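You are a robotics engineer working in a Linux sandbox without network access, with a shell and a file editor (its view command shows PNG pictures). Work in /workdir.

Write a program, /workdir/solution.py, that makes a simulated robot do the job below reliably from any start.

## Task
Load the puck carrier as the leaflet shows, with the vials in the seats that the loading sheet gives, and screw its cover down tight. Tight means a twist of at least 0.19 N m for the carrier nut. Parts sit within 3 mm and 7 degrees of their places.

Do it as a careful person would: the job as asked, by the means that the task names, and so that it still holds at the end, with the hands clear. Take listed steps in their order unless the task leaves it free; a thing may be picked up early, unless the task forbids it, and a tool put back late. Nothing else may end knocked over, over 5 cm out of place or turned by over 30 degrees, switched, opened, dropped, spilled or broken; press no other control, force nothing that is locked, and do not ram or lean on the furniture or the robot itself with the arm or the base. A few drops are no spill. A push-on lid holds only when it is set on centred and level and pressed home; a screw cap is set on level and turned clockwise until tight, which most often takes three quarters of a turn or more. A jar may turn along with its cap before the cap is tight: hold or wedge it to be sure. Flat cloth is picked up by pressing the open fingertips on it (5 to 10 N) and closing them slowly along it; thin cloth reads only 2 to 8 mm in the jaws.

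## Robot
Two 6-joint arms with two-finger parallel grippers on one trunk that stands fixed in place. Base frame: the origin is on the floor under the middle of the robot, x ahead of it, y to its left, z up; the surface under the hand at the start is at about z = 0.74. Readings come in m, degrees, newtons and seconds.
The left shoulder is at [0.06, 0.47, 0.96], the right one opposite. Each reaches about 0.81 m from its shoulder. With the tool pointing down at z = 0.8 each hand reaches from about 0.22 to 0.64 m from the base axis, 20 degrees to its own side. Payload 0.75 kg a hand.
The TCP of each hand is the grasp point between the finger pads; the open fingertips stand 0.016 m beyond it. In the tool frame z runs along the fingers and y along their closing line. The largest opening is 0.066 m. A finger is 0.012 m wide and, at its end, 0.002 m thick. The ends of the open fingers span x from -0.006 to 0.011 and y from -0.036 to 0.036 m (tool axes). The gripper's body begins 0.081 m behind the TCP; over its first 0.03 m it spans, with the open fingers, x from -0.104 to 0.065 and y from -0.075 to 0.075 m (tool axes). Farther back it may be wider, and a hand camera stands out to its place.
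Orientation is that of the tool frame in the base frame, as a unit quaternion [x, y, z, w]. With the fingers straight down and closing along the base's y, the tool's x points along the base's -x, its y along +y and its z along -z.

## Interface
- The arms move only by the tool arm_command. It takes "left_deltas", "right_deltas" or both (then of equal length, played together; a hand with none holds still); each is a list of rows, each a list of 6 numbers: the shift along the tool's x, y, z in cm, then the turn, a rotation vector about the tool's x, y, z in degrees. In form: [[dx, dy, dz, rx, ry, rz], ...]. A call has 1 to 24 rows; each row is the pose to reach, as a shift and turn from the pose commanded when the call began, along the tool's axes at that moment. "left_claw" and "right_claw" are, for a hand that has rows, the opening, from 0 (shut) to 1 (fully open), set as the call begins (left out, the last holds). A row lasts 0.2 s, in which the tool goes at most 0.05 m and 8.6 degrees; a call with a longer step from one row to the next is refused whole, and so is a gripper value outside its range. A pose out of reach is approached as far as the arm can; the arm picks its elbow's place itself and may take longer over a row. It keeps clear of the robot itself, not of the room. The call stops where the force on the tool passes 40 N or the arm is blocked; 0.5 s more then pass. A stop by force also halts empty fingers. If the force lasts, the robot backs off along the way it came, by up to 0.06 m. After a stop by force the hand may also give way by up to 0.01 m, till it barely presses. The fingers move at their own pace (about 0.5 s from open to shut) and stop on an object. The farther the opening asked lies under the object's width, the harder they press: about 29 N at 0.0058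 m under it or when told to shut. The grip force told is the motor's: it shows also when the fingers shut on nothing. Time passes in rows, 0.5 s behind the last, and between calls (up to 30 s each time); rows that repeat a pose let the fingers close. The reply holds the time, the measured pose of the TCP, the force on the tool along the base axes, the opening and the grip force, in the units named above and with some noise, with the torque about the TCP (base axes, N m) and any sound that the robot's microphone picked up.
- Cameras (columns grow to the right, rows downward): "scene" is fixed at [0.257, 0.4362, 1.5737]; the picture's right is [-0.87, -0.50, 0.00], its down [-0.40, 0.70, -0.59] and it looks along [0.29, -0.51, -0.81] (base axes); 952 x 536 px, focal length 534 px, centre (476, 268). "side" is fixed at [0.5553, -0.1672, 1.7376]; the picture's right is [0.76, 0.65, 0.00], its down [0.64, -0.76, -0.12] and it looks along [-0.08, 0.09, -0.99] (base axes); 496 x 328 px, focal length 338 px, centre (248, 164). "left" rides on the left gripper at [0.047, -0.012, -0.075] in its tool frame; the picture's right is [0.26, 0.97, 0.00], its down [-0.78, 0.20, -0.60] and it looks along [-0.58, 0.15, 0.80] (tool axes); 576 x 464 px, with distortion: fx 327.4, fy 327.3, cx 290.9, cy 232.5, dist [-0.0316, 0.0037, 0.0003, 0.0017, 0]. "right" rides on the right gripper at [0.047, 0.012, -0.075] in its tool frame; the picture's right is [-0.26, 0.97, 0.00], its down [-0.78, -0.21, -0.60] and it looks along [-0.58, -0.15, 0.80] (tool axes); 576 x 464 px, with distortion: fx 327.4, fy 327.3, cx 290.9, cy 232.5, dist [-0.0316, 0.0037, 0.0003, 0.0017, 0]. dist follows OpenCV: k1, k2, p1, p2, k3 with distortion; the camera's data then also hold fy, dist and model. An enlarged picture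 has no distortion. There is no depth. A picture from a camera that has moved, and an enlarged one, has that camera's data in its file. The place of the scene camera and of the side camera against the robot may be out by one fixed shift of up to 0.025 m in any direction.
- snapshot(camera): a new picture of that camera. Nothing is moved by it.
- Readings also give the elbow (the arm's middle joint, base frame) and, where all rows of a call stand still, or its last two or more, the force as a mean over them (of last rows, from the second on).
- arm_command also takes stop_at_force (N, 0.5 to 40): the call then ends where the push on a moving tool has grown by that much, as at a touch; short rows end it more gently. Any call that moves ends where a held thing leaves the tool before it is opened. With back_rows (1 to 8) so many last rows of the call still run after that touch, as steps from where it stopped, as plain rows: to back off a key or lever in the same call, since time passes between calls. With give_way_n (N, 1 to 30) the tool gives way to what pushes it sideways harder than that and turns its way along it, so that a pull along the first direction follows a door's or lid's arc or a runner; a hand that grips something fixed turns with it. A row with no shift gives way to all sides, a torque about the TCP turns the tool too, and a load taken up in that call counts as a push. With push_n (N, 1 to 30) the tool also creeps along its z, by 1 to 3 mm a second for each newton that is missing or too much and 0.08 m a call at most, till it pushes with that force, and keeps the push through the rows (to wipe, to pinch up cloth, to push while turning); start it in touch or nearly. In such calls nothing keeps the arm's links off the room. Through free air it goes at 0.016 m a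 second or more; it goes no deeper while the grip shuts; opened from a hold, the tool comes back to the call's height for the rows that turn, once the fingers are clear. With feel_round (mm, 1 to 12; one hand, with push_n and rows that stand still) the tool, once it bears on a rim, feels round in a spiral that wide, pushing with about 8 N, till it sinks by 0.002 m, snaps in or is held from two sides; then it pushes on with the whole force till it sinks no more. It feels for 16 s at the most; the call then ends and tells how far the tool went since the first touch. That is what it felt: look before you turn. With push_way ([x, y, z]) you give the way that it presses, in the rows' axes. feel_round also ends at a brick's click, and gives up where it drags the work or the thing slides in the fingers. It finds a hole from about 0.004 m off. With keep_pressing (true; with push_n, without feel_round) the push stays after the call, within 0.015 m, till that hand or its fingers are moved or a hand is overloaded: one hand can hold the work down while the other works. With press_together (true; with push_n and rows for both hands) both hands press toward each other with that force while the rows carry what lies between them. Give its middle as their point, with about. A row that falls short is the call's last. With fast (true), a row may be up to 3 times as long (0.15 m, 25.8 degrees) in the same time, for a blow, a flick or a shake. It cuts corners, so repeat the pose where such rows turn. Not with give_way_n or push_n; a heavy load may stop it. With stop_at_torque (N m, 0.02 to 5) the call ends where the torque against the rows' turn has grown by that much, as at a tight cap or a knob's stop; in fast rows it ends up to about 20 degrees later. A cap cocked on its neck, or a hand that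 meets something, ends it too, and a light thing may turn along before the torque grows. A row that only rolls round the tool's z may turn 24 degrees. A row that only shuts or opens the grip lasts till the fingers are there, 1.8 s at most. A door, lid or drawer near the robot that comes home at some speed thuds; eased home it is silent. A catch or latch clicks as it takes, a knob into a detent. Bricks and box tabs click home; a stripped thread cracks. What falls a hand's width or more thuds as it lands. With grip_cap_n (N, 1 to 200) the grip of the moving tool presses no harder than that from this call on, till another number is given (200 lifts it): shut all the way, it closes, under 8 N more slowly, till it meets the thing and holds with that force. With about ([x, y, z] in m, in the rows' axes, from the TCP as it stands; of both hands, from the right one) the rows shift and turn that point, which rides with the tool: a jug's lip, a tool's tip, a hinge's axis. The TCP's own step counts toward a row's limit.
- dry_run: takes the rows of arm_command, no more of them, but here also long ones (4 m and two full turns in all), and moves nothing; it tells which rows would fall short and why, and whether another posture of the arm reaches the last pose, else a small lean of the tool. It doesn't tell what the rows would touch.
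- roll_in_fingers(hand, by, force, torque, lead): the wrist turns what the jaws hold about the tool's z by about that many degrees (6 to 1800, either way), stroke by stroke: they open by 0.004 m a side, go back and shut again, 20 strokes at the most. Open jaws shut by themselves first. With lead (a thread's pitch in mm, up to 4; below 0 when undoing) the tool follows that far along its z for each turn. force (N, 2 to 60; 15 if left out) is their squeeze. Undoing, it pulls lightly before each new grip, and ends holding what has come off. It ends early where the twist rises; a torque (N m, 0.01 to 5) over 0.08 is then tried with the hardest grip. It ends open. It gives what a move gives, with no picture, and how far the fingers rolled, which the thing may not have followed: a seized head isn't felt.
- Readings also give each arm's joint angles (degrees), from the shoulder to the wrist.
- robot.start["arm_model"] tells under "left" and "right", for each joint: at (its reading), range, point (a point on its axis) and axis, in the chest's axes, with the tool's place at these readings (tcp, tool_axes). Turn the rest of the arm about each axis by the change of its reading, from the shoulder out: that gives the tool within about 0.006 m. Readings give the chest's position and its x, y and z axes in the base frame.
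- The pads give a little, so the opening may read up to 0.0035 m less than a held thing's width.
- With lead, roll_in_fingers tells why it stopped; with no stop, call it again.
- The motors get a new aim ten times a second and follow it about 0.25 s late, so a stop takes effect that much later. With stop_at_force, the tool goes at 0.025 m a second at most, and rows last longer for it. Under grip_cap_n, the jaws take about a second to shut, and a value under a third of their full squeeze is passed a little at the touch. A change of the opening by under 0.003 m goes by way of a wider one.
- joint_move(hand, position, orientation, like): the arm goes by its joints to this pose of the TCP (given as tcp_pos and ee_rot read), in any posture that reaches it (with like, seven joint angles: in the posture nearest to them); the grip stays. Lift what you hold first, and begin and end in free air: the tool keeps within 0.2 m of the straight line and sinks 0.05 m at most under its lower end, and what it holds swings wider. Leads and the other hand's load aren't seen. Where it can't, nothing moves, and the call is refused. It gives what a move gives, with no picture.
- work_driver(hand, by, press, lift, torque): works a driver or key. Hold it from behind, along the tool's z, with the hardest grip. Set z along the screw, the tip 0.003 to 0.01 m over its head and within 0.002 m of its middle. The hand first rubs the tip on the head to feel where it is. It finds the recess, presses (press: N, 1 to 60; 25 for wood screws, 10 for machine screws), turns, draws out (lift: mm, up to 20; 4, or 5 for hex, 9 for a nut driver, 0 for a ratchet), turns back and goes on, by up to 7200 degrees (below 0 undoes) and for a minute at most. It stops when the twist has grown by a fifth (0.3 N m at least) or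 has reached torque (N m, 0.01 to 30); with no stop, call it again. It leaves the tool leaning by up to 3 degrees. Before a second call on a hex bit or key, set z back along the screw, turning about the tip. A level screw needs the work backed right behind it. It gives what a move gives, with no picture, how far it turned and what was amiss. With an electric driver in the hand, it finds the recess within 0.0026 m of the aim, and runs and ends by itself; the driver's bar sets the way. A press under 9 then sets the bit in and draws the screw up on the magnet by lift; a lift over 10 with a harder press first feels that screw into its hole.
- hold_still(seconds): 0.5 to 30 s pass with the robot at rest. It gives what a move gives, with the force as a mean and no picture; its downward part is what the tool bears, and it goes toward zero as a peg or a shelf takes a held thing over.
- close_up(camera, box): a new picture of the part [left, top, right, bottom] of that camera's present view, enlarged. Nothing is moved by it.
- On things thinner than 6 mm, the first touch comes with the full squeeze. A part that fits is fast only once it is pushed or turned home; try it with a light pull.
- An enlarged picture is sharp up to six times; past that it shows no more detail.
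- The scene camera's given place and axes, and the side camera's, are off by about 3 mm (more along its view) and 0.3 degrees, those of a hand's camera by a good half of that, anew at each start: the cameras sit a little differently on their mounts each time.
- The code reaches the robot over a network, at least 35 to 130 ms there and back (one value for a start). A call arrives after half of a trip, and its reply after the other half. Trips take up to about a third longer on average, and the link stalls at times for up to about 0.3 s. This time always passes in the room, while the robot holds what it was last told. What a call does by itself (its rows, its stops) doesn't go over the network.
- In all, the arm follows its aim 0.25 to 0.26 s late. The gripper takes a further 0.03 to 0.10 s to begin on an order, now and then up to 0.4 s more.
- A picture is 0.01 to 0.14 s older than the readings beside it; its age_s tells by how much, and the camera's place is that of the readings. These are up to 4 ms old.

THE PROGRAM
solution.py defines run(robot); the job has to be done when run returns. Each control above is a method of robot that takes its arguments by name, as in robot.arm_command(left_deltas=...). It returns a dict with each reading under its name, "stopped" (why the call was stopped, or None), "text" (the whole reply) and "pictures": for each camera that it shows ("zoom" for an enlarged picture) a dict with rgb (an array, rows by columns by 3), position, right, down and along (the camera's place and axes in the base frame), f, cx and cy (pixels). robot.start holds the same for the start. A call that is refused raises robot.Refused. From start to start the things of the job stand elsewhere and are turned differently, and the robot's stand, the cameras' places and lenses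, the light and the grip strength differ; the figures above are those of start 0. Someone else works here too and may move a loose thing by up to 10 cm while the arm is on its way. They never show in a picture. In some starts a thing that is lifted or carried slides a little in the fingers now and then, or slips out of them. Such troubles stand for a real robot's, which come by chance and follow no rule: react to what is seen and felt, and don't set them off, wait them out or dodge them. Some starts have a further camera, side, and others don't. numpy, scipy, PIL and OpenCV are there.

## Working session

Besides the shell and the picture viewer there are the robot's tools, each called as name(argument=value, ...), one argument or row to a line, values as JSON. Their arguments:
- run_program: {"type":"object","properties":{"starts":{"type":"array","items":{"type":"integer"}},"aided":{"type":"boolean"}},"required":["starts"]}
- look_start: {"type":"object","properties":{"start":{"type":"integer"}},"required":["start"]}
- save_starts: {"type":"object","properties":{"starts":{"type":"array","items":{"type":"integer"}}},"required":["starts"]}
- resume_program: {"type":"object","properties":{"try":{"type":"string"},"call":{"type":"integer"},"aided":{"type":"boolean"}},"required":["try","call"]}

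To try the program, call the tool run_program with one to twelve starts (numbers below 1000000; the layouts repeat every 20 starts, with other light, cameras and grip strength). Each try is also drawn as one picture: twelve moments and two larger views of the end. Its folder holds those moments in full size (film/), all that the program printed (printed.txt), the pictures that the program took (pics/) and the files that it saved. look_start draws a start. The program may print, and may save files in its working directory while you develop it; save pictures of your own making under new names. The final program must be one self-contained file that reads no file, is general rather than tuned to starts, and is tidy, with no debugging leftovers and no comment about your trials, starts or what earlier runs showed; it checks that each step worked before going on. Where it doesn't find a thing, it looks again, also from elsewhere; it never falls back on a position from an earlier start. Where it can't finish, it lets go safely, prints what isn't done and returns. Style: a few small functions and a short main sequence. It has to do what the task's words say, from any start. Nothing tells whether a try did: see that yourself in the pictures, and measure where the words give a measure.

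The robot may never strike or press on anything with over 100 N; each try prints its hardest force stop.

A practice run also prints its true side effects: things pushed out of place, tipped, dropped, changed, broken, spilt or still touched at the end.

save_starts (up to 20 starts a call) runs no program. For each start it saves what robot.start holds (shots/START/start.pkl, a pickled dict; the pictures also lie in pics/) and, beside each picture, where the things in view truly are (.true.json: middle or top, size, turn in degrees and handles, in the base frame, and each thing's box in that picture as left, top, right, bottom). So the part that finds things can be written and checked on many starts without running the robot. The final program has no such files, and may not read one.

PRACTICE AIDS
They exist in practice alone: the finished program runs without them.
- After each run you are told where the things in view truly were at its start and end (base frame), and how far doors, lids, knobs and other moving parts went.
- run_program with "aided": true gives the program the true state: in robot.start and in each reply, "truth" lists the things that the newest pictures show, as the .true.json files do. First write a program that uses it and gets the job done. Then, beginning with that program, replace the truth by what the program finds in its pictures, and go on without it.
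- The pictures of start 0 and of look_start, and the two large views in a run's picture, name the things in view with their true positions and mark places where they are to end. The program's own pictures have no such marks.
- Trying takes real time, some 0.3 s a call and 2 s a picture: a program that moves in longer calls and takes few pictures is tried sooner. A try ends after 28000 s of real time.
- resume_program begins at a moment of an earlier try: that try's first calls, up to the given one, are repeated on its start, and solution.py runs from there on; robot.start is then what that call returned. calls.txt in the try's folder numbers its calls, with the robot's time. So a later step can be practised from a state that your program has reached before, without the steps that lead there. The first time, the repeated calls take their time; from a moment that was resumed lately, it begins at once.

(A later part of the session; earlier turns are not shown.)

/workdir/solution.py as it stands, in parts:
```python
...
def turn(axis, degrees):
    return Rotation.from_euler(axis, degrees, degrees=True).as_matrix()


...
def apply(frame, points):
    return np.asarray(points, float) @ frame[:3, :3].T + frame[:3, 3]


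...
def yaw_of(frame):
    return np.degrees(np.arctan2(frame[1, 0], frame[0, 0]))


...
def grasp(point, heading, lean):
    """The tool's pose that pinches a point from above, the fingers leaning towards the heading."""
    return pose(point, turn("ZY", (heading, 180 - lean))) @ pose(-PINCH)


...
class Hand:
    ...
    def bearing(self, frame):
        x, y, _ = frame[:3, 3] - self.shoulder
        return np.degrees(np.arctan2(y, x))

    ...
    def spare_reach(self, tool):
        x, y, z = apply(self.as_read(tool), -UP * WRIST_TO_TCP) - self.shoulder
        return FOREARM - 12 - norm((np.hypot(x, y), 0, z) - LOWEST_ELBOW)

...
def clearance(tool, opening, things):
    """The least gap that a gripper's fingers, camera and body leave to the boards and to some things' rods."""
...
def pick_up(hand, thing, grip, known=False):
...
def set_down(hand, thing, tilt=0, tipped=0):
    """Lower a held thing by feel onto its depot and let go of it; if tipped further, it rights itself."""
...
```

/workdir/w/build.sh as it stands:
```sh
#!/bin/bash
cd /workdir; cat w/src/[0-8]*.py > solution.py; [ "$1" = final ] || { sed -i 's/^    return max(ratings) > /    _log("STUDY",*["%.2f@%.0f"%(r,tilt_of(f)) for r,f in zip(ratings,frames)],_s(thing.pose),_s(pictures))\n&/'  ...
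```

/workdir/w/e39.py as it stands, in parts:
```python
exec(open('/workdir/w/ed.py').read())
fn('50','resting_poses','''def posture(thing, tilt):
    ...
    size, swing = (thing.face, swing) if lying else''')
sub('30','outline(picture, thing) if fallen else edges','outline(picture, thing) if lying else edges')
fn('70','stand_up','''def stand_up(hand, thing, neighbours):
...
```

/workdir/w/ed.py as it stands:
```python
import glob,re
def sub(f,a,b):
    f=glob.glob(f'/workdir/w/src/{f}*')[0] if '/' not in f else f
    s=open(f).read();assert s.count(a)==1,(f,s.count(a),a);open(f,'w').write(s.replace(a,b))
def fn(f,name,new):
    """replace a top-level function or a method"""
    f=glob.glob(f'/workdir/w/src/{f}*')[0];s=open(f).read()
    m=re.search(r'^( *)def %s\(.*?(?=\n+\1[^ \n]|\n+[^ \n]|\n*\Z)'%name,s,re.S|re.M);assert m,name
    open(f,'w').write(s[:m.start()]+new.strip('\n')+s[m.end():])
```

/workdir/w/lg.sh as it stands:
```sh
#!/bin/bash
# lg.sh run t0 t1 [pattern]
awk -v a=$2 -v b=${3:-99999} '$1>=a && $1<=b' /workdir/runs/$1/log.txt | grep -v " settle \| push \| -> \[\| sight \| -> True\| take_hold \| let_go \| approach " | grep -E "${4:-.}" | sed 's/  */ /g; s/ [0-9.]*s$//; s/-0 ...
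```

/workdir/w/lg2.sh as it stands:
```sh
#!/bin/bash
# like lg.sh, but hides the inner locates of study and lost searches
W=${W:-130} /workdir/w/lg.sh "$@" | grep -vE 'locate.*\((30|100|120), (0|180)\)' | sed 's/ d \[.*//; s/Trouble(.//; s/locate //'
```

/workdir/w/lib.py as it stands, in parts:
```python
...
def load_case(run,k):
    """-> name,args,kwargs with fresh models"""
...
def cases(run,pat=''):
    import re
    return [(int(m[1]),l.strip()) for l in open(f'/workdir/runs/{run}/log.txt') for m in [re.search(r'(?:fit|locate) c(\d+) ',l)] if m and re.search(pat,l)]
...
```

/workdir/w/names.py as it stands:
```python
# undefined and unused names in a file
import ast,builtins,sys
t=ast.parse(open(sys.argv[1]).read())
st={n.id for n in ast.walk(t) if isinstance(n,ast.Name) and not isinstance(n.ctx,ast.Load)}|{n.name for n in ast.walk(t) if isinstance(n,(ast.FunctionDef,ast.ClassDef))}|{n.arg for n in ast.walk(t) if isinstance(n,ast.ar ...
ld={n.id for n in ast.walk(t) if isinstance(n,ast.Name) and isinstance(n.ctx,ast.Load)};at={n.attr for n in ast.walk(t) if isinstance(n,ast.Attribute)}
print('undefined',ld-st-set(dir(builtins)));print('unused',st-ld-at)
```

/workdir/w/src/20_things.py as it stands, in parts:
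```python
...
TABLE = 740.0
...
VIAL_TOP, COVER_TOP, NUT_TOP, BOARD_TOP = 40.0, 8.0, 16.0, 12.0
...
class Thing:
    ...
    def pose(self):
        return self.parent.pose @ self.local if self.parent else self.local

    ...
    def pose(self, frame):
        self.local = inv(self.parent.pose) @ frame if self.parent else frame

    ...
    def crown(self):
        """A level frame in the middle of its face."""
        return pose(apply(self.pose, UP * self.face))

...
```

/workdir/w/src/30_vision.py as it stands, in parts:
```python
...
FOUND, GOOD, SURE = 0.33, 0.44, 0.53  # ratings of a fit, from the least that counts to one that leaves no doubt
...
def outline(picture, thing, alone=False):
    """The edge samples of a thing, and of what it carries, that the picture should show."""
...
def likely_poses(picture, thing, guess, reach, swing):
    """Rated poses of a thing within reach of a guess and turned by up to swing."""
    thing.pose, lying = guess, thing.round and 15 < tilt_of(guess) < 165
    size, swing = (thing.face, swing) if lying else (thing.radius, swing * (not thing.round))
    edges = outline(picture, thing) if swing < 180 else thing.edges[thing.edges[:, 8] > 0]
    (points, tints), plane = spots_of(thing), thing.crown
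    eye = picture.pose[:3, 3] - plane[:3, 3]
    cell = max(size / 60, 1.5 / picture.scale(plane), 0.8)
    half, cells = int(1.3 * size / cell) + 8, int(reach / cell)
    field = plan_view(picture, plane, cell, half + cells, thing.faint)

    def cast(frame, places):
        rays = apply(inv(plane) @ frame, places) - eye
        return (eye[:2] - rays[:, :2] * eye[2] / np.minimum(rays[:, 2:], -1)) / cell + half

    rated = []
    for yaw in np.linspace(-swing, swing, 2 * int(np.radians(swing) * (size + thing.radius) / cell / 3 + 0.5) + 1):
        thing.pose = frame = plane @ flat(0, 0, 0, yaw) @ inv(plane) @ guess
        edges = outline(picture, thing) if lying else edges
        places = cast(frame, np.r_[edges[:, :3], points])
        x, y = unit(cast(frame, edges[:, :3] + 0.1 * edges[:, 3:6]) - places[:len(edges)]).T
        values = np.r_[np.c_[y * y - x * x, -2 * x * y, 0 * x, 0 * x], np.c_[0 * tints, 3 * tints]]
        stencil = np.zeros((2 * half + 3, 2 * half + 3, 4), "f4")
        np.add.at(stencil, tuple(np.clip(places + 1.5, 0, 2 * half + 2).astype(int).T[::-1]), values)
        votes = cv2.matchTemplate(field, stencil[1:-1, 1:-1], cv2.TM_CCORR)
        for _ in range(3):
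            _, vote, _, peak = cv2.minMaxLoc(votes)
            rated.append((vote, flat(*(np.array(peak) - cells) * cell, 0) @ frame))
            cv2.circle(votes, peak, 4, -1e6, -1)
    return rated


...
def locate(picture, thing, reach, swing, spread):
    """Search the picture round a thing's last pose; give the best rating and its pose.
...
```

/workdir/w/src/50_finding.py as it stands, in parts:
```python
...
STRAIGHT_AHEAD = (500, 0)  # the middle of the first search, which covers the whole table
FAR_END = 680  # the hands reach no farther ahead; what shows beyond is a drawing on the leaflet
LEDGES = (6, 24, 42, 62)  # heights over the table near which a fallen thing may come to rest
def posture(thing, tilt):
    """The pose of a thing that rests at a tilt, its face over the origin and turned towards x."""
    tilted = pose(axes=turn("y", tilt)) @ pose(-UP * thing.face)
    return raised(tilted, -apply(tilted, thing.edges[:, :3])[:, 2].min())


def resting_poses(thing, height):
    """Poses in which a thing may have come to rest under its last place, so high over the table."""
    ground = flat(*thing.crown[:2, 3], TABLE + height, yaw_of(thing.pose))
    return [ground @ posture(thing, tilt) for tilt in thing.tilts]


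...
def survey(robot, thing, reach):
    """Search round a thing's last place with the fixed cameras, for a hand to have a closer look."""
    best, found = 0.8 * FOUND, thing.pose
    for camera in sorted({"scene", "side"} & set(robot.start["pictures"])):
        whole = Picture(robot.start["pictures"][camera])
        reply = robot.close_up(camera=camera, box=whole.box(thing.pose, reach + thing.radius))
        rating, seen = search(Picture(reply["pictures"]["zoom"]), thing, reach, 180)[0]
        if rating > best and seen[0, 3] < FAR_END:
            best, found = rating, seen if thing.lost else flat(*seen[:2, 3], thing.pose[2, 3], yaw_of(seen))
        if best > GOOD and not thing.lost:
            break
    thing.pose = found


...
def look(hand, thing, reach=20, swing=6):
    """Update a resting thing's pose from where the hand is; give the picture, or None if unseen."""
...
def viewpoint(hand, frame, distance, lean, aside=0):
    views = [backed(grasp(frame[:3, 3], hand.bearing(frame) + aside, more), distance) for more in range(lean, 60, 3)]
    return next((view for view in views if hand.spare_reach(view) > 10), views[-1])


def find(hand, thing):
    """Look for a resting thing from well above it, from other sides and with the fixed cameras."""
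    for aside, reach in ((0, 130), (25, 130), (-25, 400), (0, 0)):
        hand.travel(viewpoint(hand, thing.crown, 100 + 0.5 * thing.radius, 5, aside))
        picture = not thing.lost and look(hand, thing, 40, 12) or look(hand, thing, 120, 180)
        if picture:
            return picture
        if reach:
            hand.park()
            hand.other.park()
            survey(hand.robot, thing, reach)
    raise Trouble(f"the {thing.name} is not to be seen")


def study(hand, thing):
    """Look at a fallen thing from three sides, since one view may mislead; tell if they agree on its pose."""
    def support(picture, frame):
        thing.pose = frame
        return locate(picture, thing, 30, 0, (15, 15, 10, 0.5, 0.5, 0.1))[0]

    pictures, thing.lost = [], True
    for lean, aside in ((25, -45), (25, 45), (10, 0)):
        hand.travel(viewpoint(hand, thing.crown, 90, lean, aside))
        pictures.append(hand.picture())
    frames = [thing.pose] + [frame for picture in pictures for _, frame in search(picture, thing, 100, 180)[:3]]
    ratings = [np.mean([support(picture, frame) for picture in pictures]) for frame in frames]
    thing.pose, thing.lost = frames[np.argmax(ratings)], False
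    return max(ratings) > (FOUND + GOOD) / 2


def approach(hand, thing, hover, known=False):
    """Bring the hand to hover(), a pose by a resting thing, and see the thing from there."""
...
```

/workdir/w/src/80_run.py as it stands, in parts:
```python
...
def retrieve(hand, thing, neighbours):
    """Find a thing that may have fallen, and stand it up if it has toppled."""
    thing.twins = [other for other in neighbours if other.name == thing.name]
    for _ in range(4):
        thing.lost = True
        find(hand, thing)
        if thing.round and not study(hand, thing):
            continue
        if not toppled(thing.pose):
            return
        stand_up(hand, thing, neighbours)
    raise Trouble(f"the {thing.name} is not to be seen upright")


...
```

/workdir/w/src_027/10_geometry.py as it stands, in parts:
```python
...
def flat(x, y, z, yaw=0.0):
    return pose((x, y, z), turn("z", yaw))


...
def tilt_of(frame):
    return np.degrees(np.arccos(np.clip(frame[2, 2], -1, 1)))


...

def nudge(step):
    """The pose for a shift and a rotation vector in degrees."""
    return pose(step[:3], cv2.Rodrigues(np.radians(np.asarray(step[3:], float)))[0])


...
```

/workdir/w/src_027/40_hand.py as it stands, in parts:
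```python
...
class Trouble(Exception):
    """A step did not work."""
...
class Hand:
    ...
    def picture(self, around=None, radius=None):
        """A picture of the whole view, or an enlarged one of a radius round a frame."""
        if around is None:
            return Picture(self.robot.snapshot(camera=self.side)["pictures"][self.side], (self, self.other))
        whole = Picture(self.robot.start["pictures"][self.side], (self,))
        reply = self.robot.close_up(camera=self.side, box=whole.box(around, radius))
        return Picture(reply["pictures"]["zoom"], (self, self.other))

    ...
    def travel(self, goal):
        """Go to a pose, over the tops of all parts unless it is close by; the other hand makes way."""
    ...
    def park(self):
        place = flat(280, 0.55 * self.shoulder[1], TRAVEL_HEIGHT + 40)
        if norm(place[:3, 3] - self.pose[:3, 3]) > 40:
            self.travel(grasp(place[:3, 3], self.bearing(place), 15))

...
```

View /workdir/w/a.png

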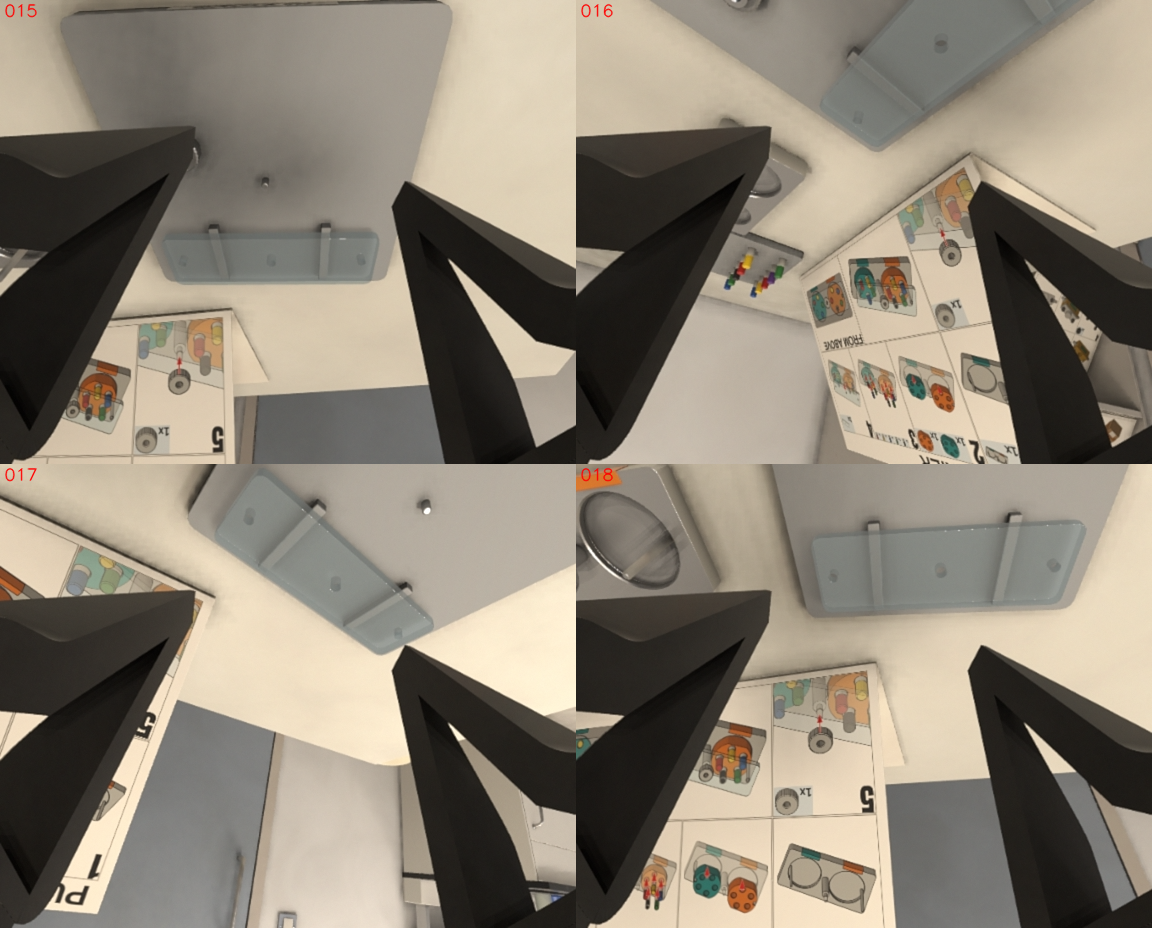

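```bash
cd /workdir; grep -n '!!' runs/030_start7/log.txt runs/030_start2/log.txt runs/030_start13/log.txt | cut -c1-110; W=150 w/lg2.sh 030_start7 150 200 | tail -22 | head -14; echo; W=150 w/lg2.sh 030_start7 470 520 | head -22 | tail -14
```

```text
runs/030_start7/log.txt:117: 118.4  !! DROP
runs/030_start7/log.txt:202: 187.4      !! Trouble('the fingers missed the nut')
runs/030_start7/log.txt:437: 403.6  !! RECOVERED
runs/030_start7/log.txt:471: 438.4  !! DROP
runs/030_start7/log.txt:556: 507.5      !! Trouble('the fingers missed the nut')
runs/030_start7/log.txt:807: 725.1   !! Trouble('the left arm was stopped: stopped in row 11 (left hand): the 
runs/030_start7/log.txt:903: 795.8  !! RECOVERED
runs/030_start7/log.txt:937: 830.7  !! DROP
runs/030_start7/log.txt:1172:1052.5  !! RECOVERED
runs/030_start2/log.txt:61:  47.2  !! DROP yellow vial
runs/030_start2/log.txt:186: 144.7  !! DROP red vial
runs/030_start2/log.txt:288: 259.1       !! Trouble('the hand does not get to the red vial')
runs/030_start2/log.txt:386: 359.0       !! Trouble('the hand does not get to the red vial')
runs/030_start2/log.txt:588: 539.8  !! DROP black vial
runs/030_start13/log.txt:120: 120.6  !! DROP
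runs/030_start13/log.txt:209: 202.2     !! Trouble('the left arm was stopped: stopped in row 3 (left hand): th
runs/030_start13/log.txt:445: 421.7  !! RECOVERED
runs/030_start13/log.txt:483: 459.9  !! DROP
runs/030_start13/log.txt:720: 672.5  !! RECOVERED
runs/030_start13/log.txt:755: 709.4  !! DROP
runs/030_start13/log.txt:992: 931.1  !! RECOVERED
 180.3 c71 P23 nut (20, 6) r=0.56 [502.4 152.8 758.2 143.7 172]
 180.3 move left [504.9 151.6 802.9 144.1 180]
 181.3 c72 P24 nut (20, 6) r=0.54 [501.4 152.5 758.8 143.7 173.2]
 182.4 claw call#101 41 -> 40.8 0.1
 182.4 move left [503.7 151.5 798.8 144.1 180]
 184.1 steer [-1.2 -0.2 -7.8] left [1.4 0.4 0.1] F [-0.4 -0.5 1.1] w 40.8 pl 32 72 42
 185.7 steer [1.4 0.4 -25.9] left [1.8 0.2 -1.5] F [-2.8 1.8 6.9] w 40.8 pl 32 72 42
 186.7 steer [1.8 0.2 -8.5] left [-1.8 2 -8.5] F [-10.7 6.7 13.6] w 40.6 pl 32 72 42
 187.4 !! the fingers missed the nut')
 187.4 draw_back left
 188.4 claw call#107 47.4 -> 47.5 0.1
 191.3 steer [0 0 70] left [-0.3 0.9 7.2] F [-0.3 -0.2 -1.3] w 47.5 pl 30 72 42
 192.1 claw call#109 66 -> 66.1 0
 192.1 draw_back right

 505.8 steer [1.1 0.1 -25.1] left [0.8 -0.6 0] F [-3.5 1.6 3.8] w 40.9 pl 28 74 46
 506.8 steer [0.8 -0.6 -7] left [-2.8 1.6 -6.8] F [-8.7 5.7 10.9] w 40.9 pl 28 74 46
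 507.5 !! the fingers missed the nut')
 507.5 draw_back left
 508.7 claw call#268 48 -> 47.9 0
 511.6 steer [0 0 70] left [-0.2 0.3 3] F [-0.1 -0.8 -1] w 47.9 pl 29 74 46
 512.6 claw call#270 66 -> 66.2 0.1
 512.6 draw_back right
 513.3 claw call#271 66 -> 66 0
 514.1 steer [0 0 0] left [0 0 0] F [0.1 0.1 0.2] w 66 pl 30 72 41
 514.8 claw call#273 66 -> 66 0
 514.8 retrieve left nut ()
 514.8 find left nut
 514.8 move left [509.5 161.4 885 145.3 179.2] [464.2 190.9 885 145.4 175] [464.2 190.9 857.6 145.4 175]
```

```bash
cd /workdir; cat > w/e40.py <<'EOF'
exec(open('/workdir/w/ed.py').read())
sub('10','''def nudge(step):''','''def lying(frame):
    return 15 < tilt_of(frame) < 165


def nudge(step):''')
sub('30','''    thing.pose, lying = guess, thing.round and 15 < tilt_of(guess) < 165
    size, swing = (thing.face, swing) if lying else''','''    thing.pose, fallen = guess, thing.round and lying(guess)
    size, swing = (thing.face, swing) if fallen else''')
sub('30','outline(picture, thing) if lying else edges','outline(picture, thing) if fallen else edges')
sub('50','FAR_END = 680  # the hands reach no farther ahead; what shows beyond is a drawing on the leaflet','FAR_END = 680  # the hands reach no farther ahead')
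fn('50','search','''def on_leaflet(picture, frame):
    """Whether a place shows beyond the far end of the work, where the leaflet has drawings of the parts."""
    eye, ray = picture.pose[:3, 3], (frame - picture.pose)[:3, 3]
    return eye[0] + ray[0] * (TABLE + BOARD_TOP - eye[2]) / min(ray[2], -1) > FAR_END


def search(picture, thing, reach, swing):
    """Rated poses of a resting thing, the best first; one that is lost may rest at any height and tilt."""
    last, results = thing.pose, [(0.0, thing.pose)]
    for guesses in [resting_poses(thing, height) for height in LEDGES] if thing.lost else [[last]]:
        for guess in guesses:
            thing.pose, tilt = guess, 5 if lying(guess) else thing.radius / 50
            spread = (15, 15, 10, tilt, tilt) if picture.hands else (20, 20, 8, 0.3, 0.3)
            near = 30 if thing.slim and 15 < tilt_of(guess) < 60 else reach  # a vial leans only in its slot
            rating, seen = locate(picture, thing, near, swing, (*spread, 0.1 if thing.round else 10))
            if not on_leaflet(picture, seen):
                results.append((rating, seen))
        if any(rating > GOOD for rating, _ in results):
            break
    thing.pose = last
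    return sorted(results, key=lambda result: -result[0])
''')
sub('50','if rating > best and seen[0, 3] < FAR_END:','if rating > best:')
fn('50','find','@@FIND')
fn('50','study','''def find(hand, thing):
    """Look for a resting thing from well above it, from other sides and with the fixed cameras."""
    lost = thing.lost
    for aside, reach in ((0, 130), (25, 130), (-25, 400), (0, 0)):
        last = thing.pose
        hand.travel(viewpoint(hand, thing.crown, 100 + 0.5 * thing.radius, 5, aside))
        if not lost and look(hand, thing, 40, 12):
            return
        if look(hand, thing, 120, 180) and (not (lost and thing.round) or study(hand, thing)):
            return
        thing.pose, thing.lost = last, lost
        if reach:
            hand.park()
            hand.other.park()
            survey(hand.robot, thing, reach)
    raise Trouble(f"the {thing.name} is not to be seen")
''')
sub('50','@@FIND','''def study(hand, thing):
    """Look at a fallen thing from three sides, since one view may mislead; tell if they agree on its pose.

    A toppled thing may pass for an upright one but hardly the reverse, so a tilt has the benefit of the doubt.
    """
    def support(picture, frame):
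        thing.pose = frame
        return locate(picture, thing, 30, 0, (15, 15, 10, 0.5, 0.5, 0.1))[0] + 0.02 * (1 - frame[2, 2])

    pictures, thing.lost = [], True
    for lean, aside in ((25, -45), (25, 45), (10, 0)):
        hand.travel(viewpoint(hand, thing.crown, 90, lean, aside))
        pictures.append(hand.picture())
    frames = [thing.pose] + [frame for picture in pictures for _, frame in search(picture, thing, 100, 180)[:3]]
    ratings = [np.mean([support(picture, frame) for picture in pictures]) for frame in frames]
    thing.pose, thing.lost = frames[np.argmax(ratings)], False
    return max(ratings) > (FOUND + GOOD) / 2''')
sub('80','''    for _ in range(4):
        thing.lost = True
        find(hand, thing)
        if thing.round and not study(hand, thing):
            continue
''','''    for _ in range(3):
        thing.lost = True
        find(hand, thing)
''')
EOF
python3 w/e40.py; grep -n 'find(' w/src/*.py | grep -v 'def \|^\S*: *find('; cat > w/t31.py <<'EOF'
exec(open('/workdir/w/lib.py').read())
for run in ('030_start7','030_start13','030_start3'):
  for k,l in cases(run,r'nut \(20, 6\).* 1[67]\d(\.\d)?\] d'):
    n,a,kw=load_case(run,k);p,t=a[:2]
    c=t.crown[:3,3];t.pose=flat(c[0],c[1],752,0)@posture(t,180)
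    r,F=search(p,t,20,6)[0];print(run,k,l.split(' r=')[1].split(' d ')[0],'-> %.2f'%r,F[:3,3],'%.1f'%tilt_of(F))
EOF
python3 w/t31.py; W=150 w/lg2.sh 030_start2 215 260 | grep -v 'move\|steer' | cut -c1-150 | head -30
```

```text
w/src/80_run.py:43:            return find(hand.other, carrier)
w/src/80_run.py:90:    persist(left, lambda: find(left, carrier))
030_start7 70 0.54 [498.6 153.3 767.1 143.8 179.6] -> 0.53 [498.72 153.3  766.93] 180.0
030_start7 71 0.56 [502.4 152.8 758.2 143.7 172.0] -> 0.52 [499.9  153.54 764.85] 180.0
030_start7 72 0.54 [501.4 152.5 758.8 143.7 173.2] -> 0.53 [499.05 153.43 766.49] 180.0
030_start7 119 0.53 [499.1 153.4 766.6 144.3 178.7] -> 0.52 [499.67 153.36 765.09] 180.0
030_start7 120 0.67 [473.2 145.5 766.5 51.6 174.7] -> 0.58 [473.46 145.2  765.33] 179.9
030_start7 121 0.71 [472.9 145.4 767.0 51.8 174.1] -> 0.61 [473.11 145.09 766.6 ] 179.8
030_start7 221 0.53 [499.4 167.3 761.0 145.5 173.7] -> 0.50 [497.75 167.86 765.77] 180.0
030_start7 222 0.51 [496.8 168.4 767.3 145.4 178.7] -> 0.51 [497.25 168.24 766.36] 180.0
030_start7 223 0.53 [499.3 167.4 760.7 145.5 173.5] -> 0.52 [497.9  167.9  764.93] 180.0
030_start7 270 0.54 [497.5 167.9 765.5 145.0 179.2] -> 0.53 [497.3  168.02 766.1 ] 180.0
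030_start7 271 0.68 [472.9 144.5 766.5 51.7 174.4] -> 0.60 [473.19 144.26 765.3 ] 179.9
030_start7 272 0.69 [471.2 145.2 767.7 51.8 173.9] -> 0.61 [471.56 144.98 766.64] 179.8
030_start7 273 0.69 [472.0 144.6 766.6 51.8 173.8] -> 0.61 [472.26 144.39 765.96] 179.9
030_start13 70 0.57 [483.9 153.2 767.7 142.8 179.2] -> 0.57 [483.95 153.09 767.79] 180.0
030_start13 71 0.56 [485.3 153.2 765.3 142.8 179.4] -> 0.58 [485.23 153.23 765.51] 180.0
030_start13 118 0.57 [482.2 159.4 768.0 143.2 179.3] -> 0.57 [482.27 159.39 767.87] 180.0
030_start13 119 0.55 [483.0 159.2 767.1 143.2 179.6] -> 0.55 [482.92 159.29 767.36] 180.0
030_start13 120 0.72 [475.5 163.1 765.3 53.0 172.8] -> 0.64 [475.88 162.79 764.01] 179.9
030_start13 121 0.71 [474.7 163.1 766.9 53.2 173.3] -> 0.62 [475.25 162.88 764.74] 179.9
030_start13 122 0.72 [475.0 163.1 765.3 53.2 173.6] -> 0.65 [475.35 162.87 764.11] 179.8
030_start13 222 0.57 [494.9 158.3 768.4 144.0 179.3] -> 0.56 [494.98 158.22 768.18] 180.0
030_start13 223 0.54 [495.2 158.8 767.3 144.0 179.4] -> 0.54 [495.69 158.77 766.25] 180.0
030_start13 224 0.70 [474.8 163.2 764.0 53.0 173.9] -> 0.63 [475.02 162.99 763.48] 179.8
030_start13 225 0.73 [474.0 163.6 768.2 53.2 173.3] -> 0.61 [474.66 163.43 764.72] 179.8
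030_start13 226 0.72 [474.3 163.4 765.5 53.2 173.7] -> 0.64 [474.67 163.16 764.02] 179.9
030_start13 325 0.55 [472.4 224.6 767.7 151.0 177.8] -> 0.52 [472.3  224.56 767.93] 179.9
030_start13 326 0.57 [471.0 225.6 768.2 151.0 179.2] -> 0.56 [471.14 225.56 768.12] 179.9
030_start13 327 0.70 [473.6 164.2 764.0 52.9 175.1] -> 0.63 [473.82 164.01 763.28] 179.8
030_start13 328 0.71 [473.0 165.0 766.4 53.1 173.6] -> 0.65 [473.34 164.72 764.95] 179.9
030_start3 131 0.54 [529.5 186.4 769.5 148.0 179.3] -> 0.53 [529.55 186.37 769.38] 180.0
030_start3 132 0.50 [530.3 186.1 767.6 148.0 178.2] -> 0.49 [531.3  185.82 765.66] 180.0
030_start3 133 0.51 [529.5 186.6 768.6 148.0 179.3] -> 0.50 [529.81 186.48 767.8 ] 180.0
030_start3 134 0.59 [489.0 164.9 769.7 54.4 178.0] -> 0.58 [489.19 164.87 769.14] 180.0
030_start3 135 0.71 [488.9 165.4 770.7 54.3 176.1] -> 0.64 [488.96 165.24 770.45] 179.8
 218.7 c118 P34 red vial (40, 12) r=0.70 [636.9 -294.7 754.8 123 87.6]
 224.4 c119 P35 red vial (20, 6) r=0.69 [634.4 -293.8 752.7 117.2 87.6]
 225.5 c120 P36 red vial (20, 6) r=0.67 [633.8 -292.7 755.1 126.5 82.5]
 233.1 c121 P37 red vial (20, 6) r=0.77 [632.1 -293.8 753.7 130.3 87.7]
 233.1 find right red vial
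 237.8 c122 P38 red vial (40, 12) r=0.72 [636.6 -295.7 754.6 127.4 88]
 243.5 c123 P39 red vial (20, 6) r=0.67 [633.5 -293.4 754.4 129.3 81.3]
 251.3 c124 P40 red vial (20, 6) r=0.76 [632.2 -294.2 753.7 152.7 87.6]
 259.1 c125 P41 red vial (20, 6) r=0.67 [634 -293.9 754 153.2 87.1]
 259.1 !! the hand does not get to the red vial')
 259.1 draw_back right
```

```bash
cd /workdir; cat > w/e41.py <<'EOF'
exec(open('/workdir/w/ed.py').read())
fn('70','stand_up','''def fallen_grip(thing, share, heading, lean):
    """A grasp of a toppled thing at a share of the way to its waist; the heading counts from that of its top."""
    capward = yaw_of(thing.pose @ flat(0, 0, 0, 90)) - 90
    x, y, z = apply(thing.pose, thing.waist * share)
    ground = apply(thing.pose, thing.edges[:, :3])[:, 2].min()
    return grasp((x, y, max(z - 2, ground + 7) + abs(lean) / 15), capward + heading, lean)


def stand_up(hand, thing, neighbours):
    """Set a toppled thing upright on its depot; if the first hold is unfit for that, turn it there hold by hold."""
    def can_right(tool):
        return clearance(thing.depot @ inv(thing.pose) @ tool, 0, []) > 8

    def merit(hold):
        tool = fallen_grip(thing, *hold)
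        swing = abs(hand.swing(tool))
        return (min(clearance(tool, thing.width + 16, neighbours), 4) + min(hand.spare_reach(tool) - 5, 0)
                + min(120 - swing, 0) - swing / 40 + tilt_of(tool) / 10 + 6 * can_right(tool))

    inverted, tipped = tilt_of(thing.pose) > 135, 0 if thing.slim else 10
    if inverted:
        thing.pose = pose(thing.pose[:3, 3], turn("yz", (180, hand.bearing(thing.pose))))
    shares = (0.6, 1, 0.2) if thing.slim and tilt_of(thing.pose) > 60 else (1,)
    hold = max(itertools.product(shares, (0, 180), range(-24, 33, 8)), key=merit)
    pick_up(hand, thing, lambda: fallen_grip(thing, *hold), known=True)
    if not can_right(hand.pose):
        for tilt in (180, 90) if inverted else (90,):
            set_down(hand, thing, tilt, tipped * (inverted and tilt == 90))
            pick_up(hand, thing, lambda: fallen_grip(thing, 0.95, 0, -38), known=True)
    thing.local = thing.local @ flat(0, 0, 0, 180 * (thing.local[1, 1] < 0))
    set_down(hand, thing, tipped=tipped)
''')
EOF
python3 w/e41.py; w/build.sh; python3 w/names.py solution.py; cat w/t29.py; ls w/t*.py | wc -l; grep -l take_stock w/t*.py
```

```text
undefined set()
unused {'_', 'kw', '__getattr__', '_restore'}
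exec(open('/workdir/w/lib.py').read())
import re
A=[];B=[]
for run in sorted(glob.glob('runs/02[67]_*')):
    run=run[5:]
    if run=='027_start45': continue
    for k,(c,l) in enumerate(cases(run,r'fit c\d+ \S+ nut')):
        if k>5 and k%5: continue
        n,a,kw=load_case(run,c);t=a[1];g=t.pose
        for p in a[0]:
            p.blockers=[x for h in p.hands for x in h.children]
        r=fit(*a,**kw);d=step_of(inv(g)@t.pose);d0=np.array(re.search(r'd \[(.*?)\]',l)[1].split(),float)
        A.append([float(re.search(r'r=(\S+)',l)[1]),r,*(d-d0)[:5]])
    for c,l in cases(run,r'nut \((40, 12|20, 6)'):
        n,a,kw=load_case(run,c);r,F=locate(*a,**kw)
        B.append([float(re.search(r'r=(\S+)',l)[1]),r,*(F[:3,3]-np.array(re.search(r'r=\S+ \[(.*?)\]',l)[1].split(),float)[:3])])
for X in(A,B): print(len(X));print(np.percentile(X,[0,5,50,95,100],axis=0))
33
```

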